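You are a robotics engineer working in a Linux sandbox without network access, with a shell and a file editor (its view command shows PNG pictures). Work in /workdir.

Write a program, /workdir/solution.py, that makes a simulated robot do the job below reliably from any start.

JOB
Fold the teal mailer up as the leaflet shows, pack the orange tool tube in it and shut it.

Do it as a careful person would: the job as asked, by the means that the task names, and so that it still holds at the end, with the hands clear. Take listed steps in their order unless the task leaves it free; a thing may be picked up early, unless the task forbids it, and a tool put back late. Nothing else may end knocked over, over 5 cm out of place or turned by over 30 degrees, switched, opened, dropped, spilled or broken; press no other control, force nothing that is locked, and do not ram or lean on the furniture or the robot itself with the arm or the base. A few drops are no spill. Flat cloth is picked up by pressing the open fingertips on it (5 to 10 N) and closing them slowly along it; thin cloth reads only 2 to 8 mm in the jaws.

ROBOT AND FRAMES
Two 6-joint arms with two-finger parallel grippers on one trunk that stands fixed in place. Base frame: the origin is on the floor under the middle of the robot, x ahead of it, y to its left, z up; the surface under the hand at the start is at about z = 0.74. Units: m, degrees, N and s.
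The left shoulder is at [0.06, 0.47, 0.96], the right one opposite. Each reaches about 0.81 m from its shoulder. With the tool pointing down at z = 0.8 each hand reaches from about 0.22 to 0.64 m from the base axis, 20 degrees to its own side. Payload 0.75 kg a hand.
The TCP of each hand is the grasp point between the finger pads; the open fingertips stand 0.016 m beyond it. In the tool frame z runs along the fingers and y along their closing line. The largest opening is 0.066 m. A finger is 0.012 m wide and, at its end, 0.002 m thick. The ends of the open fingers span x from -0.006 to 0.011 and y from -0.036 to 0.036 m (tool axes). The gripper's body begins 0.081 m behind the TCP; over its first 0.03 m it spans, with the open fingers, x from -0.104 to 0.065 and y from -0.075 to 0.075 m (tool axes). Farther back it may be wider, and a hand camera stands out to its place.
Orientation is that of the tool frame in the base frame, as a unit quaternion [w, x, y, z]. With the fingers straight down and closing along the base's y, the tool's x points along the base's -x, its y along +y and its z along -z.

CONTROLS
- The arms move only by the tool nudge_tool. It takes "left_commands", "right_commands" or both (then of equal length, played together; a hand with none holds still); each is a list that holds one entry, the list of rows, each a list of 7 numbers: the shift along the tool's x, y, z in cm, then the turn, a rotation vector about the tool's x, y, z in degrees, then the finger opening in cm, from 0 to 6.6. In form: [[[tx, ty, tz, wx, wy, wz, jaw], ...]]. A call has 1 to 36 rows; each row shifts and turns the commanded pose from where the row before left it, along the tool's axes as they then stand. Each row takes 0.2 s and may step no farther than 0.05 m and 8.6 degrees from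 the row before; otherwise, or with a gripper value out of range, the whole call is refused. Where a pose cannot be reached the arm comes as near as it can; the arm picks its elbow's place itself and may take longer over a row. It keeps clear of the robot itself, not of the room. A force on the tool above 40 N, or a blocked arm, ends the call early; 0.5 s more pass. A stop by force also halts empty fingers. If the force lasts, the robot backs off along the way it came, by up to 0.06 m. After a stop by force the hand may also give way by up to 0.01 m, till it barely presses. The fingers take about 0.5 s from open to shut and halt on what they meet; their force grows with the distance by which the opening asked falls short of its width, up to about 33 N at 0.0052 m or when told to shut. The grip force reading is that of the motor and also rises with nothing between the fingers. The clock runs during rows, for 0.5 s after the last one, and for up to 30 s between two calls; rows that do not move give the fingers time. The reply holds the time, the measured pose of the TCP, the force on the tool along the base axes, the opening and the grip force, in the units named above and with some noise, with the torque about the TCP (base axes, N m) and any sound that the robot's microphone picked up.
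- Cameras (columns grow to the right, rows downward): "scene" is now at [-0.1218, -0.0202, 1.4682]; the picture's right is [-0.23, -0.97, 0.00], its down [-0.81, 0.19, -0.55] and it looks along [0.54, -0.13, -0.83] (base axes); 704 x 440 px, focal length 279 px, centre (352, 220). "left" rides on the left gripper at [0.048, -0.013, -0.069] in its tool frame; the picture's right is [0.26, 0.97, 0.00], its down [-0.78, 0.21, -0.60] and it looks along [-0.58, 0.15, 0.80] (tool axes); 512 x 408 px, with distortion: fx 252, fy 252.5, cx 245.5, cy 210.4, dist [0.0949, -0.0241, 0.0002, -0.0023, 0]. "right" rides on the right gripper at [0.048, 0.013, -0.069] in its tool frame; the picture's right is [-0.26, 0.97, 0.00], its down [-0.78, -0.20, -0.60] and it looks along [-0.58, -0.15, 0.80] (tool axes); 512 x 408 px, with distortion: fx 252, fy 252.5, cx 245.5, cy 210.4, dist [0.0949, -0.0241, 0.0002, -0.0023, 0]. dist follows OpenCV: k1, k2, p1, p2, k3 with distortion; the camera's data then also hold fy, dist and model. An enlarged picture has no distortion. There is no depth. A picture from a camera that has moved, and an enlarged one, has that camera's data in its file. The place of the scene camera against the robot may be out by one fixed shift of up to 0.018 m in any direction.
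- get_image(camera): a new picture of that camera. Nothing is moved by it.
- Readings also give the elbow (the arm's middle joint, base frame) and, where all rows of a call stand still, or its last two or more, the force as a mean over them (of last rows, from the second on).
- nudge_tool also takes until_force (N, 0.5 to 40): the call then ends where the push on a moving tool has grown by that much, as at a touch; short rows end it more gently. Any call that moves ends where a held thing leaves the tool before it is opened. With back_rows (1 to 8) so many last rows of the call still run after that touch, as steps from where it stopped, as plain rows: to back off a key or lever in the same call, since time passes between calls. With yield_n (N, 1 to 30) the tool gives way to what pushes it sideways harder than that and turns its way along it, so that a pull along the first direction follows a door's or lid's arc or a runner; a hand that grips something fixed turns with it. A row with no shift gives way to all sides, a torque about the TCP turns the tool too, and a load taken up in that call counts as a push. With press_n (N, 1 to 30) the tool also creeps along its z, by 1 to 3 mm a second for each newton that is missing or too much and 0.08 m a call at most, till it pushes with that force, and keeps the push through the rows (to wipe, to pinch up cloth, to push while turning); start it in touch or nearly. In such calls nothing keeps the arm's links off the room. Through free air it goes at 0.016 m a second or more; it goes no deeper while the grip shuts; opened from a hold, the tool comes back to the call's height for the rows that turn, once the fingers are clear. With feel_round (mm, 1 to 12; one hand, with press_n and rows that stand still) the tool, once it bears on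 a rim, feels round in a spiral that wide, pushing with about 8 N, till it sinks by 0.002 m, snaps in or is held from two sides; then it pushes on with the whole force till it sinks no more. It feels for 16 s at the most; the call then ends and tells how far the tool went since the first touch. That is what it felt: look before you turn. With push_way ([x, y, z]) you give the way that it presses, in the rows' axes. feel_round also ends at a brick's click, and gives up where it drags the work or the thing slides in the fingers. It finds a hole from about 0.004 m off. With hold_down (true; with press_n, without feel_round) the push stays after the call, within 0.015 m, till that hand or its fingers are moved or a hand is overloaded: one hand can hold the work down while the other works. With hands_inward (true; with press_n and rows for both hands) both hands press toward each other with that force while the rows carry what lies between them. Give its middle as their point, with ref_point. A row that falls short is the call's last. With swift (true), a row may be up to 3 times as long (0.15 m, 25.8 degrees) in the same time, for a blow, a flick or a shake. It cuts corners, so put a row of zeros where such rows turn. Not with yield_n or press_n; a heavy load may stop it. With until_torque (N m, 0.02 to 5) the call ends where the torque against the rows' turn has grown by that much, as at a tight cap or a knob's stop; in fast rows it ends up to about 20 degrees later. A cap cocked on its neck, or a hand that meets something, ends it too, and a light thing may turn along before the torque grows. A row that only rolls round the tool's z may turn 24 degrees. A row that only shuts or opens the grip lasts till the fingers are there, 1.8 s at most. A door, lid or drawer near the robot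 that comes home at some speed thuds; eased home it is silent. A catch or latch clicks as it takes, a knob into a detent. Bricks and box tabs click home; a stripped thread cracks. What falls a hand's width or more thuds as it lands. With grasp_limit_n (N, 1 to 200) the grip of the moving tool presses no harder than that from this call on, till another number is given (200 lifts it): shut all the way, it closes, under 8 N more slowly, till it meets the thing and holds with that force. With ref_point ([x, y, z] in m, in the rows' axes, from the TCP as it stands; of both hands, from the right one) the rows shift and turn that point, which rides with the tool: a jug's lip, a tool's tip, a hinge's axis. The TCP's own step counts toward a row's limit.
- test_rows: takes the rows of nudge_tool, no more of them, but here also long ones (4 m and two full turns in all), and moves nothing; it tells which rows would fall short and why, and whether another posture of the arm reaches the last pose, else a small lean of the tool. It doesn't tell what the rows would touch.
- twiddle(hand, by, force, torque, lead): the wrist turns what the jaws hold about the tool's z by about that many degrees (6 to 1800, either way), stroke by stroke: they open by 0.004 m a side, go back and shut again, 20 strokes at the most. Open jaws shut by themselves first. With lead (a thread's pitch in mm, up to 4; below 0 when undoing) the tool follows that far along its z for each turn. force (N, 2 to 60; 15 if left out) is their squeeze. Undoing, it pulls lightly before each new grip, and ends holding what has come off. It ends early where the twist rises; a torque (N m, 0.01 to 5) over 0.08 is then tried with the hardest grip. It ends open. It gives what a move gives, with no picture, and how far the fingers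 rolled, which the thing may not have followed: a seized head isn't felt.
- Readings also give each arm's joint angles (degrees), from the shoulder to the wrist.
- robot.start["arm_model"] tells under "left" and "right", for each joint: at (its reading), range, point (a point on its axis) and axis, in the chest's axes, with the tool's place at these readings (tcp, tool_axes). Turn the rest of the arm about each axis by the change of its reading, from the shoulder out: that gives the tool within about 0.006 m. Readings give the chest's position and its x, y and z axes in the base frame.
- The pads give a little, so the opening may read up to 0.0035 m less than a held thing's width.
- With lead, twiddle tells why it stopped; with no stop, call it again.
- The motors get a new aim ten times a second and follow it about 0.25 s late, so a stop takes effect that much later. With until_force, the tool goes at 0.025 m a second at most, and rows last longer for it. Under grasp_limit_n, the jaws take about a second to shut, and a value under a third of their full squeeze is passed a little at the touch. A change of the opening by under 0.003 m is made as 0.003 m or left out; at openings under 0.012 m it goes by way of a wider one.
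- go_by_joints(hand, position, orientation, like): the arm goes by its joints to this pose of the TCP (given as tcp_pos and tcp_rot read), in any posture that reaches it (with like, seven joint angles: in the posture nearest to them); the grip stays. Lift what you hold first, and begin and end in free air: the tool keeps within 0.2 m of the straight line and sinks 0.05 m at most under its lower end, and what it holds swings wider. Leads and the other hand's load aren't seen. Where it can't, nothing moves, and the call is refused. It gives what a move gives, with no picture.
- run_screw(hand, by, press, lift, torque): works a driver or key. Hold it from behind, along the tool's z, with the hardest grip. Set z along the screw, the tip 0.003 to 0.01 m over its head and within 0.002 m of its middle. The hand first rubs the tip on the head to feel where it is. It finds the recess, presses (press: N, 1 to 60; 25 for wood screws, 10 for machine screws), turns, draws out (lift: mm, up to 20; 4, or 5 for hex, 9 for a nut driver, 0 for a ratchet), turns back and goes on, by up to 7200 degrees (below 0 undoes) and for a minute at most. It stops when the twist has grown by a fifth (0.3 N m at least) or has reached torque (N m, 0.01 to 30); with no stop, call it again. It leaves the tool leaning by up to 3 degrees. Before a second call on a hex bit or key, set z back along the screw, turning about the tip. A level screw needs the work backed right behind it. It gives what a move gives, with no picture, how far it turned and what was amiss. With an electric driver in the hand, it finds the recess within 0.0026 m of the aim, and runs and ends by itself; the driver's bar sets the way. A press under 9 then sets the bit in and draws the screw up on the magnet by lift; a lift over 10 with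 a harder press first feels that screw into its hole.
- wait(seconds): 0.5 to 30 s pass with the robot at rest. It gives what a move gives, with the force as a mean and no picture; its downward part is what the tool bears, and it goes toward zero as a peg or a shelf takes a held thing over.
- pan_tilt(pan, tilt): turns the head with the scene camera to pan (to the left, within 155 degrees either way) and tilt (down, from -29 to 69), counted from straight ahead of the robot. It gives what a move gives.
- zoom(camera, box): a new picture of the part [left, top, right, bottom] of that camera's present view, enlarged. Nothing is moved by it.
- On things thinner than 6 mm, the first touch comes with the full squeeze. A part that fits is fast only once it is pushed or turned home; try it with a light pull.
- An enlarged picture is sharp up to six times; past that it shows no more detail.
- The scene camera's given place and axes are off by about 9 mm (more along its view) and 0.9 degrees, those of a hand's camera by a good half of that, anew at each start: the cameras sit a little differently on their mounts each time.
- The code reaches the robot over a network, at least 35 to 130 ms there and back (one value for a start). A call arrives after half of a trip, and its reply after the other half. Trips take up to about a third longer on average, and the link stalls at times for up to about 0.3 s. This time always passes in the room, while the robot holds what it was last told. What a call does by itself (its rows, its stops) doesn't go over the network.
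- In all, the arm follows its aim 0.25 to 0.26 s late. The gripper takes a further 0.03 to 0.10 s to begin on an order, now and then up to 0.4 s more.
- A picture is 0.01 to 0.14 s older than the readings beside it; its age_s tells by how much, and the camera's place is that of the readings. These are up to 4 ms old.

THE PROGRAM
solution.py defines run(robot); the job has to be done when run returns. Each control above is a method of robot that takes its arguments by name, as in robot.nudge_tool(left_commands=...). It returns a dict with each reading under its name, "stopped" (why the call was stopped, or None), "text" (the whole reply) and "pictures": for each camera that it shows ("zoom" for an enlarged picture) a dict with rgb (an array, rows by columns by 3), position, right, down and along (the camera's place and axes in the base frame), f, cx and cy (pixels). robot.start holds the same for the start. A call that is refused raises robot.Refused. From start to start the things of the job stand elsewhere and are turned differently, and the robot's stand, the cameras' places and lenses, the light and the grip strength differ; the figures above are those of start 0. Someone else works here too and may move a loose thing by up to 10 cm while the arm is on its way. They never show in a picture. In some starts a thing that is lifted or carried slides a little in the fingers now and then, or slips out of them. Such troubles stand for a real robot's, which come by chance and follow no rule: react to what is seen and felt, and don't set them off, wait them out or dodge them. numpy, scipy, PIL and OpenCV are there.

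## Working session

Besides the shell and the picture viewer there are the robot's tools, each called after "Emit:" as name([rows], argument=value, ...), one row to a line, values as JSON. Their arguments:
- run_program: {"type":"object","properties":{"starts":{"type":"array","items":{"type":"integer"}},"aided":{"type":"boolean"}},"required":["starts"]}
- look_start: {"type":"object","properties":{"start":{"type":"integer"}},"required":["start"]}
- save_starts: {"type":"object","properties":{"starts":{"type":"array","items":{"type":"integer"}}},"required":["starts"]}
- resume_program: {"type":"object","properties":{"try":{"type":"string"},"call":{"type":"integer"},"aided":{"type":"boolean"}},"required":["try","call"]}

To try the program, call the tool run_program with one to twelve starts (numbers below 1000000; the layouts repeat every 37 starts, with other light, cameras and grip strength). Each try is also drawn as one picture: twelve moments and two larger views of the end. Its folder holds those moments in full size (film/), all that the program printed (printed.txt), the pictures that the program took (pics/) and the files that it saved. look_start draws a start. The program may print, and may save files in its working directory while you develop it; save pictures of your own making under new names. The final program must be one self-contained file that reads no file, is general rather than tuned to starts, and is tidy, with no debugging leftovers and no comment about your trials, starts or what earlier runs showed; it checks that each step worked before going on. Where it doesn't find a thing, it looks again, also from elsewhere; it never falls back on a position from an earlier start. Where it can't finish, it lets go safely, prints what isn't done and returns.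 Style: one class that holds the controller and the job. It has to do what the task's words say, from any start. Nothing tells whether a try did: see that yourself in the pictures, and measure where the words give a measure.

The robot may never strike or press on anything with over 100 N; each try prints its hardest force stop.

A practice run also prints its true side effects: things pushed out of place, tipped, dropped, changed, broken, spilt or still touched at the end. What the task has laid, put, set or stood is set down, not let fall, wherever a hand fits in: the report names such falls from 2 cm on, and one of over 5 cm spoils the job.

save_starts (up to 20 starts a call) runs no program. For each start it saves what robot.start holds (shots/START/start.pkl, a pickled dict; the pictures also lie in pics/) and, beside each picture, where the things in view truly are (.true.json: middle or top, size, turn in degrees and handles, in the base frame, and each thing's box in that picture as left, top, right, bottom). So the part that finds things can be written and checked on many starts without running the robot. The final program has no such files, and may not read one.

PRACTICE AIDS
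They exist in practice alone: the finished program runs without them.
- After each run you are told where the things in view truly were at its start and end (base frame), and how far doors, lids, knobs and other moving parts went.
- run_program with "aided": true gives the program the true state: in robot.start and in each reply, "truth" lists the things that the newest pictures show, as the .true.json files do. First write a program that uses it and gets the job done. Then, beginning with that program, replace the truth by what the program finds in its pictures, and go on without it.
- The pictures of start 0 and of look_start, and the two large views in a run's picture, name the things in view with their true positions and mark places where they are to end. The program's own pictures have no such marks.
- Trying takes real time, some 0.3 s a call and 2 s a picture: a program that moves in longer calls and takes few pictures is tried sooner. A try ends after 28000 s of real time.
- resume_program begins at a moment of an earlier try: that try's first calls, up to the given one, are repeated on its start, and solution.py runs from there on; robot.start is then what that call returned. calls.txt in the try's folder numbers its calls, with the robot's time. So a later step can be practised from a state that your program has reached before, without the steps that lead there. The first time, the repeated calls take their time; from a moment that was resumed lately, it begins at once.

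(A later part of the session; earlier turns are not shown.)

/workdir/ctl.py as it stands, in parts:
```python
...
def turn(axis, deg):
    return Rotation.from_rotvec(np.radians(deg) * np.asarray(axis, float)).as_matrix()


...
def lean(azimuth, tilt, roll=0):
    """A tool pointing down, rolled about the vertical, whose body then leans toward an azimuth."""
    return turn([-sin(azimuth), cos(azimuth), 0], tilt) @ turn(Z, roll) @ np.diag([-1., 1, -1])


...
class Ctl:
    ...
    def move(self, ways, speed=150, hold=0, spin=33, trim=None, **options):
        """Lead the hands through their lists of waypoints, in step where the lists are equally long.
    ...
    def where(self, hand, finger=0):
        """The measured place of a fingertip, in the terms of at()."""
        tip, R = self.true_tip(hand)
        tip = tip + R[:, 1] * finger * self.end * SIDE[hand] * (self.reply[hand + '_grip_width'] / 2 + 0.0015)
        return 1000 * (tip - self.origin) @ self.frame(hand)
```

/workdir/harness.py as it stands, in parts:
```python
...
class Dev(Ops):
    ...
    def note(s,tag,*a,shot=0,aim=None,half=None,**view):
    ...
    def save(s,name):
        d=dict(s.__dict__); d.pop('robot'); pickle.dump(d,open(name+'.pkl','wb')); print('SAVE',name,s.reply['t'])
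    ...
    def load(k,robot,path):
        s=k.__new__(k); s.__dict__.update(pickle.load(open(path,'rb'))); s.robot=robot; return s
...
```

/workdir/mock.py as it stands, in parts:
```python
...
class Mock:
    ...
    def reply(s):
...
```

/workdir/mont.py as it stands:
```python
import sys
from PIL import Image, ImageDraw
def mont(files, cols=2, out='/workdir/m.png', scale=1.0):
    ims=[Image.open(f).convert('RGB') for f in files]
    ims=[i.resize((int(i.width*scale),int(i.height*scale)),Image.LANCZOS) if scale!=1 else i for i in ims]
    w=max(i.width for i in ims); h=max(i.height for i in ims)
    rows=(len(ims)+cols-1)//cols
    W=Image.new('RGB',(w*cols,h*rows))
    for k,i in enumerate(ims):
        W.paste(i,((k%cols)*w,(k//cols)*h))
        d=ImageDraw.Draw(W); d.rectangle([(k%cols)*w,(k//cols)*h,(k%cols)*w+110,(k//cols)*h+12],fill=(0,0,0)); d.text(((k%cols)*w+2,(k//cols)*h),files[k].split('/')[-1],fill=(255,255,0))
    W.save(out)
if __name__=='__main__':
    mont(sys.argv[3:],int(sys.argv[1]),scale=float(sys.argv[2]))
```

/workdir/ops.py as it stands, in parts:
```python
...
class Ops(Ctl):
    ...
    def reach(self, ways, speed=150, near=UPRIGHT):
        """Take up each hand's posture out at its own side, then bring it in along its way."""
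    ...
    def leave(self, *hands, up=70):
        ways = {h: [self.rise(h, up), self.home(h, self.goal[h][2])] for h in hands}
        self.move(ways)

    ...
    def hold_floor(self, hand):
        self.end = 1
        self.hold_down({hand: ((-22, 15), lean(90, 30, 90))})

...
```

```bash
cd /workdir && cat mock.py && cat vis.py && cat dev.py && cat m1.py && ls runs | tail -5 && ls runs/032_start18 runs/032_start18/pics && tail -30 runs/032_start18/printed.txt
```

```text
"""My own rough surrogate of arms + blank, for designing paths offline."""
import numpy as np, mujoco, cv2, copy
from dev import *
from kin import *
KP=np.array([130,220,250,35,125,10.])
# name: parent, hinge point (u,v), axis, outline
def panels():
    D={'floor':(None,(0,0),None,[(-56.5,-93),(56.5,-93),(56.5,93),(-56.5,93)]),
     'front wall':('floor',(-56.5,0),(0,1),[(-56.5,-91.5),(-110.5,-91.5),(-110.5,91.5),(-56.5,91.5)]),
     'back wall':('floor',(56.5,0),(0,-1),[(56.5,-91.5),(109.7,-91.5),(109.7,91.5),(56.5,91.5)]),
     'lid':('back wall',(109.7,0),(0,-1),[(109.7,-83.5),(220.5,-83.5),(220.5,83.5),(109.7,83.5)]),
     'tuck flap':('lid',(219,0),(0,-1),[(219,-78),(247,-78),(262,-71),(267.5,-55),(267.5,55),(262,71),(247,78),(219,78)])}
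    for n,s in(('left',1),('right',-1)):
        m=lambda P:[(u,s*v) for u,v in P]; ear=[(60,90.5),(60,141),(63,144),(92,144),(106.5,119),(108.5,90.5)]
        D[n+' front ear']=('front wall',(0,s*90.5),(s,0),m([(-u,v) for u,v in ear]))
        D[n+' back ear']=('back wall',(0,s*90.5),(s,0),m(ear))
        D[n+' outer wall']=('floor',(0,s*93.5),(s,0),m([(-58.5,94.5),(58.5,94.5),(58.5,148.5),(-58.5,148.5)]))
        D[n+' wall top']=(n+' outer wall',(0,s*147),(s,0),m([(-54.5,147),(54.5,147),(54.5,154),(-54.5,154)]))
        D[n+' inner wall']=(n+' wall top',(0,s*154),(s,0),m([(-54.5,154),(54.5,154),(51.5,205.5),(-51.5,205.5)]))
        D[n+' lid wing']=('lid',(0,s*82.5),(s,0),m([(113,82.5),(117,98),(125,105.5),(143,119),(159,127),(198.5,127),(213.5,82.5)]))
    return D
PAN=panels()
f3=lambda a:' '.join(f'{x:.6g}' for x in np.ravel(a))
def build(x,y,yaw,tube,mu,up=False):
    A=[];
    def body(n):
        par,h,ax,o=PAN[n]; V=[(u-h[0],v-h[1],z) for u,v in o for z in(-1.5,1.5)]; A.append(f'<mesh name="{n}" vertex="{f3(np.array(V)/1000)}"/>')
        if par is None: t=f'<body name="{n}" pos="{x} {y} 0.7415" euler="0 0 {yaw}"><freejoint name="box"/>'
        else: t=f'<body name="{n}" pos="{f3(np.r_[np.subtract(h,PAN[par][1]),0]/1000)}"><joint name="{n}" axis="{ax[0]} {ax[1]} 0" range="-20 172" armature="2e-5" damping="0.002"/>'
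        t+=f'<geom name="{n}" type="mesh" mesh="{n}" density="150" friction="{mu}" rgba="0.2 0.7 0.7 1"/>'
        return t+''.join(body(k) for k in PAN if PAN[k][0]==n)+'</body>'
    B=body('floor'); ACT=''
    for s in(1,-1):
        V=[(xx,s*yy,16-d) for d,xs,ys in((0,(-0.7,10),(0,1.6)),(60,(-21,24),(4.5,26)),(88,(-27,30),(7,26))) for xx in xs for yy in ys]
        A.append(f'<mesh name="f{s}" vertex="{f3(np.array(V)/1000)}"/>')
    for h in SH:
        g=lambda n,lo,hi:f'<geom name="{h} {n}" class="arm" type="box" pos="{f3((np.add(lo,hi)/2*[1,1,-1]+[0,0,16])/1000)}" size="{f3(np.subtract(hi,lo)/2000)}"/>'
        fl=[0.27,3.6,1.8,0.09,0.39,0.026]; J=lambda i,ax:f'<joint name="{h}{i}" axis="{ax}" armature="{[.2,.4,.3,.02,.05,.005][i]}" frictionloss="{fl[i]}" damping="{KP[i]*0.12}"/>'
        cy=13*(-1 if h=='left' else 1)
        B+=f'''<body pos="{f3(SH[h])}" gravcomp="1">{J(0,"0 0 1")}{J(1,"0 1 0")}<geom name="{h} upper" class="arm" type="capsule" fromto="0 0 0 0 0 .3" size=".025"/>
        <body pos=".06 0 .3" euler="0 -90 0" gravcomp="1">{J(2,"0 1 0")}<geom name="{h} fore" class="arm" type="capsule" fromto="0 0 0 .29 0 0" size=".028"/>
        <body pos=".3 0 0" gravcomp="1">{J(3,"1 0 0")}{J(4,"0 1 0")}{J(5,"1 0 0")}<inertial pos="0 0 0" mass=".1" diaginertia="1e-3 1e-3 1e-3"/>
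        <body name="{h} tool" pos=".2 0 0" quat="{f3(qR(F))}" gravcomp="1">{g("rail",(-22,-77,88),(22,77,120))}{g("d405",(-108,-23,110),(-20,23,158))}{g("cam",(42,cy-12,85),(66,cy+12,110))}{g("wrist",(-25,-25,120),(25,25,225))}'''
        for s in(1,-1):
            B+=f'<body gravcomp="1"><joint name="{h} f{s}" type="slide" axis="0 {s} 0" range="0 .034" damping="60" armature=".3"/><geom name="{h} finger{s}" class="arm" type="mesh" mesh="f{s}" contype="{2 if h=="left" else 4}" friction="1.0"/></body>'
        B+='</body></body></body></body>'
        ACT+=''.join(f'<position joint="{h}{i}" kp="{KP[i]}"/>' for i in range(6))+''.join(f'<position joint="{h} f{s}" kp="12000" forcerange="-30 30"/>' for s in(1,-1))
    EQ=''.join(f'<joint joint1="{h} f1" joint2="{h} f-1" solref=".004 1" solimp=".99 .999 .001"/>' for h in SH)
    return f'''<mujoco><option timestep="0.002" integrator="implicitfast" cone="elliptic" impratio="10"/>
    <default><geom solref=".004 1" solimp=".98 .999 .001"/><default class="arm"><geom density="300" contype="2" conaffinity="1" rgba=".3 .3 .3 1" friction="1.0"/></default></default>
    <asset>{"".join(A)}</asset><worldbody><geom name="table" type="plane" size="2 2 .1" pos="0 0 .74" friction="{mu}" rgba=".8 .65 .4 1"/>
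    <geom name="deck" type="box" pos="0 0 .8115" size=".195 .6 .0215" rgba=".45 .45 .5 1"/>
    <geom name="leaflet" type="box" pos="{0.595 if x<0.28 or up else 0.66} 0 .84" euler="0 18 0" size=".002 .16 .105" rgba="1 1 1 1"/>
    <body name="tube" pos="{tube[0]} {tube[1]} .7535" euler="0 0 {tube[2]}"><freejoint name="tube"/><geom name="tube" type="box" size=".0655 .0135 .0135" mass=".1" friction="{mu}" rgba="1 .5 0 1"/></body>
    {B}</worldbody><equality>{EQ}</equality><actuator>{ACT}</actuator></mujoco>'''
class Mock:
    class Refused(Exception): pass
    def __init__(s,x=0.275,y=0,yaw=0,tube=(0.47,0.3,0),ang={},mu=0.5,k=2.2):
        s.m=m=mujoco.MjModel.from_xml_string(build(x,y,yaw,tube,mu,ang.get("back wall",0)>50)); s.d=d=mujoco.MjData(m)
        s.N=[n for n in PAN if n!='floor']; s.ji=[m.joint(n).id for n in s.N]; s.qa=m.jnt_qposadr[s.ji]
        ln=[np.ptp(np.array(PAN[n][3])[:,0 if PAN[n][2][0] else 1])/1000 for n in s.N]; m.jnt_stiffness[s.ji]=k*np.array(ln)
        for n,a in ang.items():
            for nn,i in zip(s.N,s.qa):
                if nn==n or nn.split(' ',1)[-1]==n: d.qpos[i]=m.qpos_spring[i]=np.radians(a)
        s.cmd={}; s.qc={}; s.jaw={}; s.ai={h:m.jnt_qposadr[m.joint(h+'0').id] for h in SH}; s.hits={}; s.near={}; s.frames=[]; s.fmax=0
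        for h,sg in(('left',1),('right',-1)):
            s.cmd[h]=(np.array([0.3,0.35*sg,1.0]),R0); s.qc[h]=ik(h,*s.cmd[h]); s.jaw[h]=0.066; d.qpos[s.ai[h]:s.ai[h]+8]=[*s.qc[h],.033,.033]
        s.names=[m.geom(i).name for i in range(m.ngeom)]
        s.G={h:[i for i,n in enumerate(s.names) if n.startswith(h) and n.split()[1] in('rail','d405','cam','wrist','fore','finger1','finger-1')] for h in SH}
        s.O=[i for i,n in enumerate(s.names) if n in PAN or n in('deck','leaflet','table')]
        s.step({},0.3); s.start=s.reply()
    def step(s,tg,T):
        m,d=s.m,s.d; n=int(round(T/0.02)); q0={h:s.qc[h].copy() for h in SH}
        for k in range(1,n+1):
            for i,h in enumerate(SH):
                if h in tg:
                    s.qc[h]=q0[h]+(tg[h][0]-q0[h])*k/n
                    s.jaw[h]+=np.clip((tg[h][1] if tg[h][1]>0 else -0.006)-s.jaw[h],-0.003,0.003)
                d.ctrl[8*i:8*i+8]=[*s.qc[h],s.jaw[h]/2,s.jaw[h]/2]
            mujoco.mj_step(m,d,10)
            a=d.qpos[s.qa]; r=m.qpos_spring[s.qa]
            r=r+(a-r>0.25)*np.maximum(0.555*a-r,0)*0.02/1.0; m.qpos_spring[s.qa]=np.minimum(r,a+0.56)
        f=np.zeros(6); s.tf=np.zeros(3)
        for i in range(d.ncon):
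            c=d.contact[i]; a,b=s.names[c.geom1],s.names[c.geom2]; mujoco.mj_contactForce(m,d,i,f)
            if a=='table' and b in PAN: s.tf+=c.frame.reshape(3,3).T@f[:3]
            if f[0]>0.05 and not('table' in(a,b) and(a in PAN or b in PAN or 'tube' in(a,b))): k=tuple(sorted((a,b))); s.hits[k]=max(s.hits.get(k,0),f[0])
        if tg:
            for h in SH:
                for g in s.G[h]:
                    for o in (s.O if 'finger' not in s.names[g] else [])+(s.G['right'] if h=='left' else []):
                        lim=0.03 if o not in s.O else 0.008
                        if s.names[o]!='table' and np.linalg.norm(d.geom_xpos[g]-d.geom_xpos[o])>m.geom_rbound[g]+m.geom_rbound[o]+lim: continue
                        e=mujoco.mj_geomDistance(m,d,g,o,lim,None)
                        if e<lim and e!=0: k=(s.names[g],s.names[o]); s.near[k]=min(s.near.get(k,1),e)
    def reply(s):
        r={'stopped':None,'text':'','t':s.d.time,'pictures':{'scene':None}}
        for h in SH:
            q=s.d.qpos[s.ai[h]:s.ai[h]+8]; p,R=fk(h,q[:6]); a=np.degrees(q[:6])*SG[h]
            r[h+'_tcp_pos']=p; r[h+'_tcp_rot']=qR(R); r[h+'_joint angles']=[a[0],a[1],0,*a[2:]]; r[h+'_grip_width']=q[6]+q[7]
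            r[h+'_contact_force']=np.linalg.lstsq(jac(h,q[:6]).T,KP*(q[:6]-s.qc[h]),rcond=None)[0][:3]
        b=s.d.body('floor'); R=b.xmat.reshape(3,3); t=s.d.body('tube'); Rt=t.xmat.reshape(3,3)
        r['truth']=[dict(name='teal mailer',centre=b.xpos.copy(),yaw=round(np.degrees(np.arctan2(R[1,0],R[0,0]))-90,1),tilt=round(np.degrees(np.arccos(min(1,R[2,2]))))),
          dict(name='orange tool tube',centre=t.xpos.copy(),yaw=np.degrees(np.arctan2(Rt[1,0],Rt[0,0])))]+[dict(name='teal mailer '+n,now=np.degrees(s.d.qpos[i])) for n,i in zip(s.N,s.qa)]
        return r
    def nudge_tool(s,left_commands=None,right_commands=None,**kw):
        C={h:c[0] for h,c in(('left',left_commands),('right',right_commands)) if c}
        for i in range(len(next(iter(C.values())))):
            tg={}
            for h in C:
                w=np.array(C[h][i]); p,R=s.cmd[h]
                if np.linalg.norm(w[:3])>5 or np.linalg.norm(w[3:6])>8.6 and np.linalg.norm(w[3:5])>1e-6: raise s.Refused(f'row {w}')
                s.cmd[h]=(p+R@w[:3]/100,R@Ro.from_rotvec(np.radians(w[3:6])).as_matrix()); tg[h]=(ik(h,*s.cmd[h],s.qc[h]),w[6]/100)
            s.step(tg,0.2)
        s.step(tg,0.5); return s.reply()
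    def go_by_joints(s,hand,position,orientation,like=None):
        s.cmd[hand]=(np.array(position),Rq(orientation)); q=ik(hand,*s.cmd[hand],np.radians(np.delete(like,2))*SG[hand]); s.qc[hand]=q; s.d.qpos[s.ai[hand]:s.ai[hand]+6]=q; s.step({},0.4); return s.reply()
    def wait(s,seconds): s.step({},min(seconds,4)); return s.reply()
    def report(s):
        ab=lambda k:k.replace('left','L').replace('right','R').replace(' wall','').replace(' lid wing',' wing').replace('finger','f')
        t=' '.join(f'[{ab(a)}|{ab(b)} {f:.0f}]' for (a,b),f in s.hits.items() if f>0.5 and not(a=='floor' and 'finger' in b)); n=' '.join(f'[{ab(a)}|{ab(b)} {1000*e:.0f}]' for (a,b),e in s.near.items())
        s.hits={}; s.near={}; return f'T{s.tf.round().astype(int)} '+t+(' NEAR '+n if n else '')
    def shot(s,tag='',az=200,el=35,at=None,half=0.2,W=330,H=250):
        m,d=s.m,s.d; at=d.body('floor').xpos+[0.01,0,0.07] if at is None else np.array(at)
        e=np.array([np.cos(np.radians(el))*np.cos(np.radians(az)),np.cos(np.radians(el))*np.sin(np.radians(az)),np.sin(np.radians(el))]); r=np.cross(-e,[0,0,1]); r/=np.linalg.norm(r); dn=np.cross(-e,r)
        X,Y=np.meshgrid(np.linspace(-half,half,W),np.linspace(-half*H/W,half*H/W,H)); V=(-2*e+X[...,None]*r+Y[...,None]*dn).reshape(-1,3); V/=np.linalg.norm(V,axis=1)[:,None]
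        gid=np.zeros(W*H,'i4'); dist=np.zeros(W*H); nr=np.zeros(3*W*H); m.geom('deck').group=3; m.geom('leaflet').group=3
        mujoco.mj_multiRay(m,d,at+2*e,V.ravel(),np.array([1,1,1,0,0,0],'u1'),1,-1,gid,dist,nr,W*H,100.)
        sh=0.55+0.45*np.abs(nr.reshape(-1,3)@np.array([0.45,0.3,0.84])); im=(m.geom_rgba[gid,2::-1]*sh[:,None]*255).reshape(H,W,3); g=gid.reshape(H,W); im[g<0]=230
        im[1:][g[1:]!=g[:-1]]=0; im[:,1:][g[:,1:]!=g[:,:-1]]=0; im=im.astype('u1').copy(); cv2.putText(im,tag,(3,13),0,0.45,(0,0,255),1); s.frames.append(im)
    def sheet(s,cols=4):
        F=s.frames+[s.frames[0]*0]*(-len(s.frames)%cols); cv2.imwrite('/workdir/m.png',np.vstack([np.hstack(F[i:i+cols]) for i in range(0,len(F),cols)]))
if __name__=='__main__':
    import time; t=time.time(); r=Mock(ang={'front wall':88,'back wall':88,'front ear':85,'back ear':85,'left outer wall':40,'left wall top':50,'left inner wall':50}); r.wait(3); print(time.time()-t,r.report())
    r.shot('a'); r.shot('b',az=180,el=10,half=0.5); print(time.time()-t); r.sheet(2)
import numpy as np, cv2
from scipy.spatial.transform import Rotation as Ro
from scipy.ndimage import map_coordinates, gaussian_filter
# half outline (u,v) mm, going from the front middle over the left side to the back middle
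HALF=[[(-110.5,12),(-110.5,91.5)],[(-108.5,93),(-106.5,119),(-92,144),(-64,144)],
 [(-58.5,146),(-58.5,148.5)],[(-54.5,149),(-51.5,206.5),(-42,206.5)],[(-18,206.5),(18,206.5)],[(42,206.5),(51.5,206.5),(54.5,149)],
 [(64,144),(92,144),(106.5,119),(108.5,97)],[(117,98),(125,105.5),(143,119),(159,127),(198.5,127),(213.5,84.5)],[(222,78),(247,78)],[(267.5,55),(267.5,0)]]
SLOT=[[(18,85.5),(18,90.3),(42,90.3),(42,85.5),(18,85.5)][::-1],[(-42,85.5),(-42,90.3),(-18,90.3),(-18,85.5),(-42,85.5)][::-1]]
def samples(lines,step=4):
    P=[];N=[];I=[];k=0
    for ln in lines:
        for a,b in zip(ln[:-1],ln[1:]):
            a=np.array(a,float);b=np.array(b,float);L=np.linalg.norm(b-a);t=(b-a)/L;n=np.array([-t[1],t[0]])
            for s in np.arange(2,L-1.9,step):
                for m in(1,-1): P.append([*((a+t*s)*[1,m]),0]);N.append([*(n*[1,m]),0]);I.append(k)
            k+=1
    return np.array(P)/1000,np.array(N),np.array(I)
EP,EN,EI=samples(HALF+SLOT)
def campose(c):
    R=np.c_[c['right'],c['down'],c['along']]; U,_,V=np.linalg.svd(R); return np.array(c['position']),U@V
def proj(c,X):
    x=X[...,0]/X[...,2]; y=X[...,1]/X[...,2]
    if 'dist' in c:
        k1,k2,p1,p2,k3=c['dist']; r=np.minimum(x*x+y*y,2.2); g=1+r*(k1+r*(k2+r*k3))
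        x,y=x*g+2*p1*x*y+p2*(r+2*x*x),y*g+p1*(r+2*y*y)+2*p2*x*y
    return np.stack([c['cx']+c['f']*x,c['cy']+c.get('fy',c['f'])*y],-1)
OFF=0.5
def tealness(rgb):
    a=rgb.astype('f4'); return gaussian_filter((a[...,2]+a[...,1])/2-a[...,0],0.6), a.max(2)
def edges(c,T,X,Nn,rng):
    t,br=T; u=proj(c,X); n=proj(c,X+Nn*1e-4)-u
    e=np.cross(Nn,c['_up']); tt=proj(c,X+e*1e-4)-u; nn=np.stack([-tt[:,1],tt[:,0]],1); nn*=np.sign((nn*n).sum(1))[:,None]/np.linalg.norm(nn,axis=1)[:,None]
    s=np.arange(-rng-4,rng+4.1,0.5); G=u[:,None]+nn[:,None]*s[None,:,None]-OFF
    pr=map_coordinates(t,[G[...,1],G[...,0]],order=1,cval=np.nan); b=map_coordinates(br,[G[...,1],G[...,0]],order=1)
    pr=np.maximum(pr,0)
    g=pr[:,:-4]-pr[:,4:]; g=np.nan_to_num(g); g[:,:6]=0; g[:,-6:]=0
    sc=g*np.exp(-0.5*(s[2:-2]/(rng+1e-9))**2); k=sc.argmax(1)+2; i=np.arange(len(k)); k=np.clip(k,7,len(s)-8)
    lvl=pr[i,k-6]; out=pr[i,k+6]
    w=np.stack([pr[i,k+j] for j in range(-6,7)],1)
    pos=s[k]-3.25+0.5*np.clip((w-out[:,None])/(lvl-out+1e-6)[:,None],0,1.1).sum(1)
    good=(X[:,2]>0.03)&(lvl>35)&(out<0.35*lvl)&np.isfinite(pos)&(b[i,np.minimum(k+14,len(s)-1)]>60)&(np.abs(X[:,:2]/X[:,2:]).max(1)<1.15)
    return u+nn*pos[:,None],nn,good
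def fit(c,p,R,rngs=(30,20,12,6,4,3,3),P=EP,N=EN):
    # p,R: camera in blank frame
    T=tealness(c['rgb'])
    for rng in rngs:
        c['_up']=R[2]
        U,nn,good=edges(c,T,(P-p)@R,N@R,rng); U=U[good];nn=nn[good];Q=P[good]
        for it in range(6):
            f=lambda d:((proj(c,(Q-p-d[:3])@(Ro.from_rotvec(d[3:]).as_matrix()@R))-U)*nn).sum(1)
            r=f(np.zeros(6)); J=np.stack([(f(e*1e-5)-r)/1e-5 for e in np.eye(6)],1)
            w=1/(1+(r/max(0.4,rng/6))**2); H=J.T@(J*w[:,None])+np.diag([1e3]*3+[1e2]*3)*rng**2/9
            d=-np.linalg.solve(H,J.T@(w*r)); p=p+d[:3]; R=Ro.from_rotvec(d[3:]).as_matrix()@R
    return p,R,dict(r=r,good=good,H=H,U=U,w=w)
def draw(c,p,R,info=None,P=EP):
    im=c['rgb'].copy(); X=(P-p)@R
    for u in proj(c,X[X[:,2]>0.03]):
        if abs(u).max()<2000: cv2.circle(im,(int(u[0]),int(u[1])),1,(255,0,0),-1)
    return im
import numpy as np, time, os, sys, pickle, cv2
from scipy.spatial.transform import Rotation as Ro, Slerp
def Rq(q): return Ro.from_quat([q[1],q[2],q[3],q[0]]).as_matrix()
def qR(R):
    q=Ro.from_matrix(R).as_quat(); return [float(q[3]),float(q[0]),float(q[1]),float(q[2])]
def rot(ax,deg): return Ro.from_euler(ax,deg,degrees=True).as_matrix()
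def rv(R): return np.degrees(Ro.from_matrix(R).as_rotvec())
R0=np.diag([-1.,1,-1])
np.set_printoptions(precision=4,suppress=True,linewidth=200)
def zoomat(robot,P,half=40,c=None):
    c=c or robot.start['pictures']['scene']
    d=np.array(P)-c['position']; z=d@c['along']
    u=c['cx']+c['f']*(d@c['right'])/z; v=c['cy']+c['f']*(d@c['down'])/z
    return robot.zoom(camera='scene',box=[u-half*1.6,v-half,u+half*1.6,v+half])
def load(png):
    import json
    d=json.load(open(png[:-4]+'.json')); d={k:(np.array(v) if isinstance(v,list) else v) for k,v in d.items()}
    d['rgb']=cv2.imread(png)[:,:,::-1].copy(); return d

TIP=np.array([0.0025,0,0.016])
def frame(z,x):
    z=np.array(z,float); z/=np.linalg.norm(z); x=np.array(x,float); x-=z*(x@z); x/=np.linalg.norm(x)
    return np.c_[x,np.cross(z,x),z]
class Ctl:
    def __init__(s,robot):
        s.robot=robot; s.r=robot.start; s.cmd={}
        for h in('left','right'):
            s.cmd[h]=[np.array(s.r[h+'_tcp_pos']),Rq(s.r[h+'_tcp_rot']),6.6]
        s.cam=robot.start['pictures'].get('scene') if robot.start.get('pictures') else None
    def read(s,h): return np.array(s.r[h+'_tcp_pos']),Rq(s.r[h+'_tcp_rot'])
    def tip(s,h):
        p,R=s.read(h); return p+R@TIP
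    def jump(s,h,tip,R):
        p=np.array(tip)-R@TIP
        s.r=s.robot.go_by_joints(hand=h,position=[float(a) for a in p],orientation=qR(R)); s.cmd[h][:2]=p,R
    def rows(s,h,way,v,w):
        p,R,j=s.cmd[h]; t=p+R@TIP; out=[]
        for t2,R2,j2 in way:
            t2=t if t2 is None else np.array(t2,float); R2=R if R2 is None else R2; j2=j if j2 is None else j2
            d=Ro.from_matrix(R.T@R2).as_rotvec()
            n=max(1,int(np.ceil(max(np.linalg.norm(t2-t)/(v*0.2),np.degrees(np.linalg.norm(d))/(w*0.2))-1e-6)))
            for k in range(1,n+1):
                Rk=R@Ro.from_rotvec(d*k/n).as_matrix(); out.append((t+(t2-t)*k/n-Rk@TIP,Rk,j2))
            t,R,j=t2,R2,j2
        return out
    def go(s,v=0.1,w=35,hold=0,kw={},**ways):
        P={h:s.rows(h,way,v,w) for h,way in ways.items()}
        n=max(len(a) for a in P.values())+hold
        for h in P: P[h]+= [P[h][-1]]*(n-len(P[h]))
        for i in range(0,n,36):
            args={}
            for h in P:
                rows=[]
                for p,R,j in P[h][i:i+36]:
                    p0,R1,_=s.cmd[h]
                    rows.append([float(a) for a in (*(100*R1.T@(p-p0)),*rv(R1.T@R),j)]); s.cmd[h]=[p,R,j]
                args[h+'_commands']=[rows]
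            s.r=s.robot.nudge_tool(**args,**kw)
            if s.r['stopped']: print('STOP',s.r['stopped']); break
        return s.r
    def truth(s,r): return {t['name'].replace('teal mailer ',''):t for t in r.get('truth',[])}
    def setM(s,r):
        t=s.truth(r)['teal mailer']; s.c=np.array([*t['centre'][:2],0.74]); s.M=rot('z',t['yaw']+90)
    def W(s,u,v,z): return s.c+s.M@np.array([u,v,z])/1000
    def L(s,p): return 1000*s.M.T@(p-s.c)
    def look(s,tag='',at=(30,0,30),half=60,hs=('left','right')):
        r=zoomat(s.robot,s.W(*at),half,s.cam); T=s.truth(r)
        ab=lambda k:''.join(w[0] for w in k.split())
        m=T.get('teal mailer')
        print(tag,'|',' '.join(f"{ab(k)}={t['now']:.0f}" for k,t in sorted(T.items()) if 'now' in t), '| M',m and (s.L(np.array(m['centre'])).round(0),m['yaw'],m['tilt']),
          '|',' '.join(f"{h[0]}:{s.L(s.tip(h)).round(1)} F{(s.M.T@s.r[h+'_contact_force']).round(1)}" for h in hs))
        return T
from harness import *
s=mocked(dict(az=172,el=12,half=0.17,at=(0.385,0.07,0.81)),x=0.385,y=-0.03,yaw=0,tube=(.3,.6,0),ang={'back wall':75,'front wall':77,'back ear':97,'front ear':97}); s.robot.m.geom('leaflet').pos[0]=0.595
try:
    s.hold_floor('right')
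    s.raise_side('left'); s.roll_side('left',55,20)
except Trouble as e: print(e)
s.robot.sheet(4)
028_start18
029_start18
030_start18
031_start18
032_start18
runs/032_start18:
a.pkl
calls.txt
film
film.png
pics
printed.txt
solution.py

runs/032_start18/pics:
000_left.json
000_left.png
000_right.json
000_right.png
000_scene.json
000_scene.png
003_zoom.json
003_zoom.png
004_zoom.json
004_zoom.png
017_zoom.json
017_zoom.png
029_zoom.json
029_zoom.png
067_zoom.json
067_zoom.png
086_zoom.json
086_zoom.png
121_zoom.json
121_zoom.png
137_zoom.json
137_zoom.png
142_zoom.json
142_zoom.png
146_zoom.json
146_zoom.png
149_zoom.json
149_zoom.png
152_zoom.json
152_zoom.png
156_zoom.json
156_zoom.png
160_zoom.json
160_zoom.png
SAVE a 248.4
held  | bw=72 fw=85 lfe=2 low=1 lwt=1 rfe=-1 | M[0 1 0] -1 t0 rerr[ 3 -1  3]
behind 75.4 116.3 32.1 | bw=73 fw=85 lbe=5 lfe=2 llw=-1 low=1 lwt=1 rfe=-1 | M[0 1 0] -1 t0 rerr[3 0 3]
swept 49.4 71.1 42.8 | bw=67 fw=85 lbe=137 lfe=2 llw=-1 low=1 lwt=1 rfe=-1 | M[0 1 0] -1 t0 lerr[ 4 -5  4] rerr[3 0 3]
pinched 65.8 71.9 39.2 5.0 | bw=77 fw=85 lbe=172 lfe=2 llw=1 low=1 lwt=1 rfe=-1 | M[0 2 0] 0 t0 lerr[ 3 -4  4] rerr[3 0 3]
end  | bw=75 fw=85 lbe=103 lfe=2 low=1 lwt=1 rfe=-1 | M[0 2 0] 0 t0 lerr[ 0  1 -2] rerr[3 0 3]
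behind 71.0 114.5 35.8 | bw=75 fw=85 lbe=103 lfe=2 low=1 lwt=1 rfe=-1 | M[1 2 0] 0 t0 lerr[ 1 -2  3] rerr[3 0 3]
Traceback (most recent call last):
  File "solution.py", line 14, in run
    s.hold_floor('right'); s.note('held',shot=1); s.fold_ear('left',76); s.end=-1; s.fold_ear('left',78); s.end=1; s.save('b')
                                                                                   ~~~~~~~~~~^^^^^^^^^^^
  File "/workdir/ops.py", line 161, in fold_ear
    self.move({hand: [way(*a, push=(0, -f * sin(e), f * cos(e))) for *a, f, e in (
    ~~~~~~~~~^^^^^^^^^^^^^^^^^^^^^^^^^^^^^^^^^^^^^^^^^^^^^^^^^^^^^^^^^^^^^^^^^^^^^
  File "/workdir/ctl.py", line 206, in move
    raise Trouble(self.reply['stopped'])
ctl.Trouble: stopped in row 12 (left hand): the force on the tool passed its limit at 42 N (the readings are from after the stop); the commanded pose is now the measured one
```

View /workdir/start0/pics/000_scene.png

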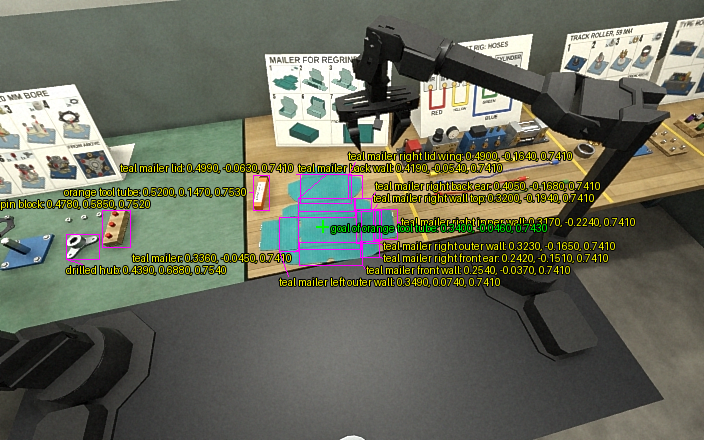

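```bash
cd /workdir && sed -n 100,112p runs/032_start18/calls.txt | cut -c1-150; cat > solution.py <<'E'
import sys; sys.path.insert(0,'/workdir')
from harness import *
def run(robot):
    s=Dev.load(robot,'/workdir/runs/032_start18/a.pkl'); s.quiet=False
    s.half=22; s.aim=(-35,95,25)
    s.hold_floor('right'); s.end=-1; hand='left'; wall=78
    F = turn(-Y, wall)
    R = F @ turn(Z, -29) @ lean(90, 90)
    def way(n, v, jaw=36, push=(0, 0, 0), r=34):
        return s.at(hand, np.array([56.5, 0, 1.5]) + F @ [r, v, n], R, jaw, F @ push, finger=-1)
    s.reach({hand: [way(-10, 200, 0, r=110), way(-10, 160, 0, r=58)]}, near=-UPRIGHT)
    s.move({hand: [way(-9, 116, 0)]}, 60, 1)
    s.note('behind', *s.where(hand, -1), shot=1)
    for *a, f, e in ((2, 116, 14, 1, 10), (15, 110, 28, 2, 35), (23, 100, 36, 3, 65), (24, 88, 36, 4, 95), (20, 76, 36, 6, 125)):
        s.move({hand: [way(*a, push=(0, -f * sin(e), f * cos(e)))]},30,1)
        s.note('sw',*(F.T@(s.where(hand,-1)-[56.5,0,1.5])),*s.reply['left_contact_force'],shot=1)
E
```

```text
100 228.0 s nudge_tool
101 229.2 s nudge_tool
102 230.3 s nudge_tool
103 238.9 s wait
104 241.7 s nudge_tool
105 243.2 s nudge_tool
106 245.2 s nudge_tool
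107 248.4 s nudge_tool
108 248.5 s zoom
109 252.2 s go_by_joints
110 255.9 s nudge_tool
111 257.9 s nudge_tool
112 258.0 s zoom
```

Emit:
resume_program(try="032_start18", call=108, aided=true)

```text
start 18: the program ran to its end; ended at 272 s after 17 calls; force stops 0; side effects: mailer is still touched; mailer left front ear is still touched; picture: runs/033_start18/film.png
truly, at the start (base frame, m): teal mailer middle [0.322, -0.048, 0.741], turned -89.0 degrees; orange tool tube middle [0.538, 0.152, 0.753], turned -7.0 degrees; teal mailer inside top [0.326, -0.048, 0.743], turned -89.0 degrees; teal mailer right back ear middle [0.406, -0.161, 0.741], turned to 0.0 degrees (shut 90.0, open 0.0); teal mailer right wall top middle [0.325, -0.198, 0.741], turned to 0.0 degrees (shut 90.0, open 0.0); teal mailer right outer wall middle [0.325, -0.168, 0.741], turned to -0.0 degrees (shut 90.0, open 0.0); teal mailer right inner wall middle [0.326, -0.228, 0.741], turned to 0.0 degrees (shut 90.0, open 0.0); teal mailer left wall top middle [0.319, 0.101, 0.741], turned to 0.0 degrees (shut 90.0, open 0.0); teal mailer left inner wall middle [0.319, 0.131, 0.741], turned to 0.0 degrees (shut 90.0, open 0.0); teal mailer left outer wall middle [0.32, 0.072, 0.741], turned to -0.0 degrees (shut 90.0, open 0.0); teal mailer right lid wing middle [0.49, -0.146, 0.741], turned to 0.0 degrees (shut 90.0, open 0.0); teal mailer right front ear middle [0.243, -0.165, 0.741], turned to -0.0 degrees (shut 90.0, open 0.0); teal mailer left back ear middle [0.402, 0.068, 0.741], turned to 0.0 degrees (shut 90.0, open 0.0); teal mailer back wall middle [0.406, -0.047, 0.741], turned to -0.0 degrees (shut 90.0, open 0.0); teal mailer left front ear middle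 [0.238, 0.065, 0.741], turned to -0.0 degrees (shut 90.0, open 0.0); teal mailer lid middle [0.487, -0.045, 0.741], turned to -0.0 degrees (shut 90.0, open 0.0)
truly, at the end (base frame, m): teal mailer middle [0.384, -0.007, 0.741], turned -90.0 degrees; orange tool tube middle [0.478, 0.31, 0.753], turned 0.0 degrees; teal mailer inside top [0.388, -0.007, 0.743], turned -90.0 degrees; teal mailer left front ear middle [0.329, 0.061, 0.769], turned to 153.4 degrees (shut 90.0, open 0.0); teal mailer front wall middle [0.318, -0.007, 0.766], turned to 69.0 degrees (shut 90.0, open 0.0); teal mailer back wall middle [0.449, -0.007, 0.767], turned to 72.4 degrees (shut 90.0, open 0.0); teal mailer right outer wall middle [0.384, -0.127, 0.741], turned to 0.0 degrees (shut 90.0, open 0.0); teal mailer left outer wall middle [0.384, 0.113, 0.741], turned to 0.0 degrees (shut 90.0, open 0.0); teal mailer right front ear middle [0.318, -0.121, 0.765], turned to -1.0 degrees (shut 90.0, open 0.0); teal mailer left wall top middle [0.384, 0.143, 0.742], turned to 1.1 degrees (shut 90.0, open 0.0); teal mailer right back ear middle [0.448, -0.122, 0.765], turned to -0.4 degrees (shut 90.0, open 0.0); teal mailer right wall top middle [0.383, -0.157, 0.742], turned to 0.4 degrees (shut 90.0, open 0.0); teal mailer left inner wall middle [0.385, 0.172, 0.742], turned to -0.0 degrees (shut 90.0, open 0.0); teal mailer lid middle [0.473, -0.007, 0.845], turned to 0.3 degrees (shut 90.0, open 0.0); teal mailer left back ear middle [0.449, 0.107, 0.765], turned to -0.3 degrees (shut 90.0, open 0.0); teal mailer right inner wall middle [0.383, -0.186, 0.742], turned to -0.0 degrees (shut 90.0, open 0.0)
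truly, parts that move: teal mailer right back ear turns from 90 (shut) to 0 (open) degrees: 0 at the start, -10.2 to 0.1 on the way, -0.4 at the end; teal mailer right wall top turns from 90 (shut) to 0 (open) degrees: 0 at the start, 0 to 0.7 on the way, 0.4 at the end; teal mailer right outer wall turns from 90 (shut) to 0 (open) degrees: -0 at the start, -0.4 to 0.8 on the way, 0 at the end; teal mailer right inner wall turns from 90 (shut) to 0 (open) degrees: 0 at the start, 0 to 0 on the way, -0 at the end; teal mailer left wall top turns from 90 (shut) to 0 (open) degrees: 0 at the start, 0 to 3 on the way, 1.1 at the end; teal mailer left inner wall turns from 90 (shut) to 0 (open) degrees: 0 at the start, 0 to 0 on the way, -0 at the end; teal mailer left outer wall turns from 90 (shut) to 0 (open) degrees: -0 at the start, -3 to 2.6 on the way, 0 at the end; teal mailer right lid wing turns from 90 (shut) to 0 (open) degrees: 0 at the start, 0 to 0 on the way, 0 at the end
behind 72.5 114.3 33.7 | bw=72 fw=85 lfe=2 low=1 lwt=1 rfe=-1 | M[0 0 0] 0 t0 rerr[4 0 3]
sw 34.6 114.5 3.2 -1.9 1.0 0.0 | bw=72 fw=85 lfe=8 low=1 lwt=1 rfe=-1 | M[0 0 0] 0 t0 rerr[4 0 3]
sw 34.3 109.1 18.7 -2.5 2.9 2.2 | bw=72 fw=85 lfe=44 low=1 lwt=1 rfe=-1 | M[0 0 0] 0 t0 lerr[ 3 -1  1] rerr[4 0 3]
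sw 33.7 102.0 22.7 -9.0 17.3 8.4 | bw=72 fw=93 lfe=59 lwt=1 rfe=-1 | M[0 0 0] -1 t0 rerr[4 0 3]
sw 37.2 83.6 23.9 -1.3 3.5 2.0 | bw=72 fw=73 lfe=118 lwt=1 rfe=-1 | M[ 2 -1  0] -1 t0 lerr[-1 -4  3] rerr[ 5 -1  3]
sw 36.9 71.4 11.5 -1.0 3.2 2.4 | bw=72 fw=69 lfe=153 lwt=1 rfe=-1 | M[ 2 -1  0] -1 t0 lerr[-9 -4  1] rerr[ 5 -1  3]
```

```bash
cd /workdir && ls runs/033_start18/pics | grep png; python3 mont.py 2 1.0 $(ls runs/033_start18/pics/*zoom.png | sed -n 3,6p)
```

```text
138_zoom.png
146_zoom.png
149_zoom.png
151_zoom.png
153_zoom.png
155_zoom.png
157_zoom.png
```

View /workdir/m.png

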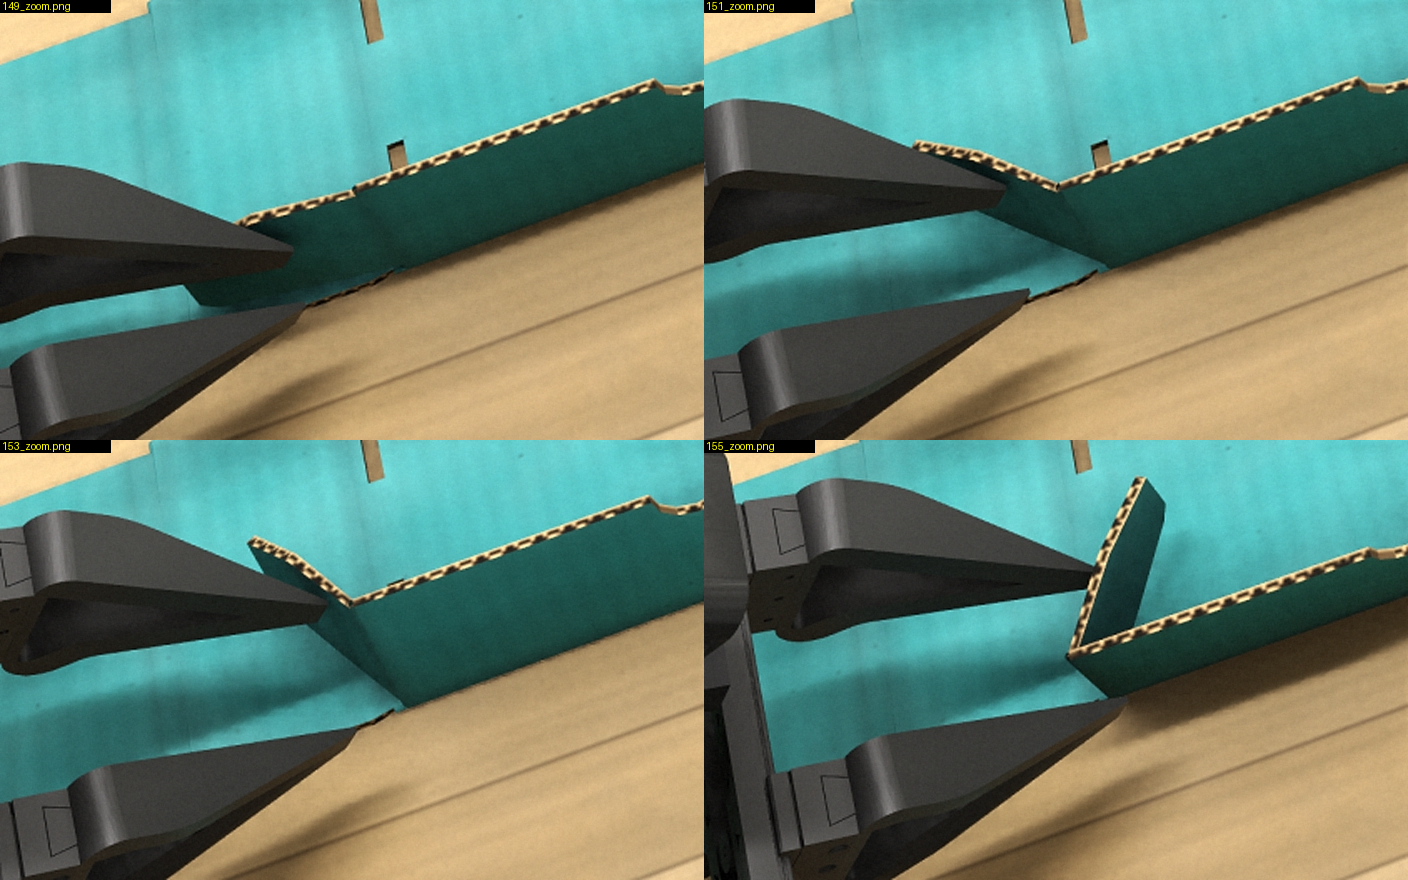

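```bash
cd /workdir && cat > solution.py <<'E'
import sys; sys.path.insert(0,'/workdir')
from harness import *
def ear(s,hand,wall=78):
    F = turn(-Y, wall)
    R = F @ turn(Z, -33) @ lean(90, 90)
    def way(n, v, jaw=44, push=(0, 0, 0), r=25):
        return s.at(hand, np.array([56.5, 0, 1.5]) + F @ [r, v, n], R, jaw, F @ push, finger=-1)
    s.reach({hand: [way(-10, 200, 0, r=110), way(-10, 165, 0, r=54)]}, near=-UPRIGHT)
    s.move({hand: [way(-9, 126, 0)]}, 60, 1)
    for a in ((4, 126, 14), (18, 120, 30), (27, 110, 40), (31, 98, 44), (30, 86, 44), (22, 74, 36)):
        s.move({hand: [way(*a)]},30,1)
        s.note('sw',*(F.T@(s.where(hand,-1)-[56.5,0,1.5])),*s.reply[hand+'_contact_force'],shot=1)
    s.move({hand: [way(3, 74, 0, (0, -3, 0))]}, hold=3)
    s.note('pinched', *s.where(hand), 1000 * s.reply[hand + '_grip_width'], shot=1)
    s.move({hand: [way(22, 74,36), way(24, 100,36), way(24, 160,36, r=70)]}, 60)
    s.leave(hand, up=30)
    s.note('end', shot=1)
def run(robot):
    s=Dev.load(robot,'/workdir/runs/032_start18/a.pkl'); s.quiet=False
    s.half=32; s.aim=(0,85,25)
    s.hold_floor('right'); s.end=-1; ear(s,'left'); s.end=1; ear(s,'left'); s.save('b')
E
```

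```text
(no output)
```

Emit:
resume_program(try="032_start18", call=108, aided=true)

```text
start 18: the program ran to its end; ended at 303 s after 43 calls; force stops 0; side effects: mailer is still touched; picture: runs/034_start18/film.png
truly, at the start (base frame, m): teal mailer middle [0.322, -0.048, 0.741], turned -89.0 degrees; orange tool tube middle [0.538, 0.152, 0.753], turned -7.0 degrees; teal mailer inside top [0.326, -0.048, 0.743], turned -89.0 degrees; teal mailer right back ear middle [0.406, -0.161, 0.741], turned to 0.0 degrees (shut 90.0, open 0.0); teal mailer right wall top middle [0.325, -0.198, 0.741], turned to 0.0 degrees (shut 90.0, open 0.0); teal mailer right outer wall middle [0.325, -0.168, 0.741], turned to -0.0 degrees (shut 90.0, open 0.0); teal mailer right inner wall middle [0.326, -0.228, 0.741], turned to 0.0 degrees (shut 90.0, open 0.0); teal mailer left wall top middle [0.319, 0.101, 0.741], turned to 0.0 degrees (shut 90.0, open 0.0); teal mailer left inner wall middle [0.319, 0.131, 0.741], turned to 0.0 degrees (shut 90.0, open 0.0); teal mailer left outer wall middle [0.32, 0.072, 0.741], turned to -0.0 degrees (shut 90.0, open 0.0); teal mailer right lid wing middle [0.49, -0.146, 0.741], turned to 0.0 degrees (shut 90.0, open 0.0); teal mailer right front ear middle [0.243, -0.165, 0.741], turned to -0.0 degrees (shut 90.0, open 0.0); teal mailer left back ear middle [0.402, 0.068, 0.741], turned to 0.0 degrees (shut 90.0, open 0.0); teal mailer back wall middle [0.406, -0.047, 0.741], turned to -0.0 degrees (shut 90.0, open 0.0); teal mailer left front ear middle [0.238, 0.065, 0.741], turned to -0.0 degrees (shut 90.0, open 0.0); teal mailer lid middle [0.487, -0.045, 0.741], turned to -0.0 degrees (shut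 90.0, open 0.0)
truly, at the end (base frame, m): teal mailer middle [0.383, -0.004, 0.741], turned -90.0 degrees; orange tool tube middle [0.478, 0.31, 0.753], turned 0.0 degrees; teal mailer inside top [0.387, -0.004, 0.743], turned -90.0 degrees; teal mailer front wall middle [0.32, -0.004, 0.767], turned to 76.4 degrees (shut 90.0, open 0.0); teal mailer back wall middle [0.445, -0.004, 0.768], turned to 77.2 degrees (shut 90.0, open 0.0); teal mailer right outer wall middle [0.384, -0.124, 0.742], turned to 0.2 degrees (shut 90.0, open 0.0); teal mailer right front ear middle [0.321, -0.119, 0.766], turned to -1.0 degrees (shut 90.0, open 0.0); teal mailer right back ear middle [0.446, -0.118, 0.766], turned to -0.4 degrees (shut 90.0, open 0.0); teal mailer left front ear middle [0.344, 0.085, 0.772], turned to 91.8 degrees (shut 90.0, open 0.0); teal mailer right wall top middle [0.384, -0.154, 0.742], turned to 0.4 degrees (shut 90.0, open 0.0); teal mailer left back ear middle [0.42, 0.085, 0.772], turned to 91.9 degrees (shut 90.0, open 0.0); teal mailer lid middle [0.462, -0.003, 0.847], turned to 1.1 degrees (shut 90.0, open 0.0); teal mailer left outer wall middle [0.382, 0.116, 0.742], turned to 0.6 degrees (shut 90.0, open 0.0); teal mailer right inner wall middle [0.384, -0.183, 0.742], turned to -0.0 degrees (shut 90.0, open 0.0); teal mailer right lid wing middle [0.463, -0.105, 0.848], turned to 0.0 degrees (shut 90.0, open 0.0); teal mailer left wall top middle [0.382, 0.146, 0.742], turned to 1.1 degrees (shut 90.0, open 0.0)
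truly, parts that move: teal mailer right back ear turns from 90 (shut) to 0 (open) degrees: 0 at the start, -0.4 to 0 on the way, -0.4 at the end; teal mailer right wall top turns from 90 (shut) to 0 (open) degrees: 0 at the start, 0 to 0.4 on the way, 0.4 at the end; teal mailer right outer wall turns from 90 (shut) to 0 (open) degrees: -0 at the start, -0.4 to 0.2 on the way, 0.2 at the end; teal mailer right inner wall turns from 90 (shut) to 0 (open) degrees: 0 at the start, 0 to 0 on the way, -0 at the end; teal mailer left wall top turns from 90 (shut) to 0 (open) degrees: 0 at the start, 0 to 1.1 on the way, 1.1 at the end; teal mailer left inner wall turns from 90 (shut) to 0 (open) degrees: 0 at the start, 0 to 0 on the way, -0 at the end; teal mailer left outer wall turns from 90 (shut) to 0 (open) degrees: -0 at the start, -0 to 0.7 on the way, 0.6 at the end; teal mailer right lid wing turns from 90 (shut) to 0 (open) degrees: 0 at the start, 0 to 0 on the way, 0 at the end
sw 25.8 124.5 4.4 -1.7 1.5 0.5 | bw=72 fw=85 lfe=9 low=1 lwt=1 rfe=-1 | M[0 1 0] -1 t0 rerr[ 3 -1  3]
sw 24.6 119.9 18.6 -2.2 2.1 2.6 | bw=72 fw=85 lfe=32 low=1 lwt=1 rfe=-1 | M[1 1 0] -1 t0 rerr[ 3 -1  3]
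sw 25.3 110.6 27.2 -3.1 3.7 2.4 | bw=72 fw=86 lfe=59 low=1 lwt=1 rfe=-1 | M[1 1 0] -1 t0 rerr[ 3 -1  3]
sw 24.9 98.6 32.3 -2.4 3.9 1.6 | bw=72 fw=86 lfe=88 low=1 lwt=1 rfe=-1 | M[1 1 0] -1 t0 rerr[ 3 -1  3]
sw 25.4 85.6 31.4 -2.0 3.5 1.9 | bw=72 fw=77 lfe=113 low=1 lwt=1 rfe=-1 | M[1 1 0] -1 t0 rerr[ 3 -1  3]
sw 26.3 74.6 24.9 -0.7 3.3 3.1 | bw=72 fw=75 lfe=136 low=1 lwt=1 rfe=-1 | M[1 1 0] -1 t0 lerr[3 1 2] rerr[3 0 3]
pinched 57.8 73.3 28.2 4.7 | bw=72 fw=79 lfe=172 low=1 lwt=1 rfe=-1 | M[1 1 0] -1 t0 lerr[ 2 -1  2] rerr[ 3 -1  3]
end  | bw=72 fw=76 lfe=92 low=1 lwt=1 rfe=-1 | M[1 2 0] -1 t0 lerr[ 0 -2 -2] rerr[3 0 3]
sw 26.2 127.3 3.1 2.6 -1.3 -3.2 | bw=80 fw=76 lbe=16 lfe=92 llw=-1 low=1 lwt=1 rfe=-1 | M[1 2 0] -1 t0 rerr[3 0 3]
sw 26.4 122.7 15.4 3.9 -0.5 -3.4 | bw=83 fw=76 lbe=34 lfe=92 llw=-1 low=1 lwt=1 rfe=-1 | M[1 2 0] -1 t0 lerr[3 3 1] rerr[3 0 3]
sw 26.4 111.6 25.9 0.1 1.7 -3.3 | bw=86 fw=76 lbe=61 lfe=92 llw=-1 low=1 lwt=1 rfe=-1 | M[1 2 0] -1 t0 rerr[3 0 3]
sw 25.7 98.9 31.1 -3.5 2.4 2.2 | bw=84 fw=76 lbe=87 lfe=92 llw=-1 low=1 lwt=1 rfe=-1 | M[1 2 0] -1 t0 rerr[3 0 3]
sw 25.8 86.5 30.1 -3.7 3.8 2.8 | bw=76 fw=76 lbe=109 lfe=92 llw=-1 low=1 lwt=1 rfe=-1 | M[1 2 0] -1 t0 rerr[3 0 3]
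sw 26.1 74.9 23.2 -3.1 2.7 2.2 | bw=73 fw=76 lbe=131 lfe=92 llw=-1 low=1 lwt=1 rfe=-1 | M[1 2 0] -1 t0 rerr[3 0 3]
pinched 62.3 74.6 26.6 4.7 | bw=80 fw=76 lbe=172 lfe=92 llw=-1 low=1 lwt=1 l=1 rfe=-1 | M[1 2 0] -1 t0 rerr[3 0 3]
end  | bw=77 fw=76 lbe=92 lfe=92 low=1 lwt=1 l=1 rfe=-1 | M[1 2 0] -1 t0 lerr[-1 -2 -2] rerr[3 0 3]
SAVE b 303.0
```

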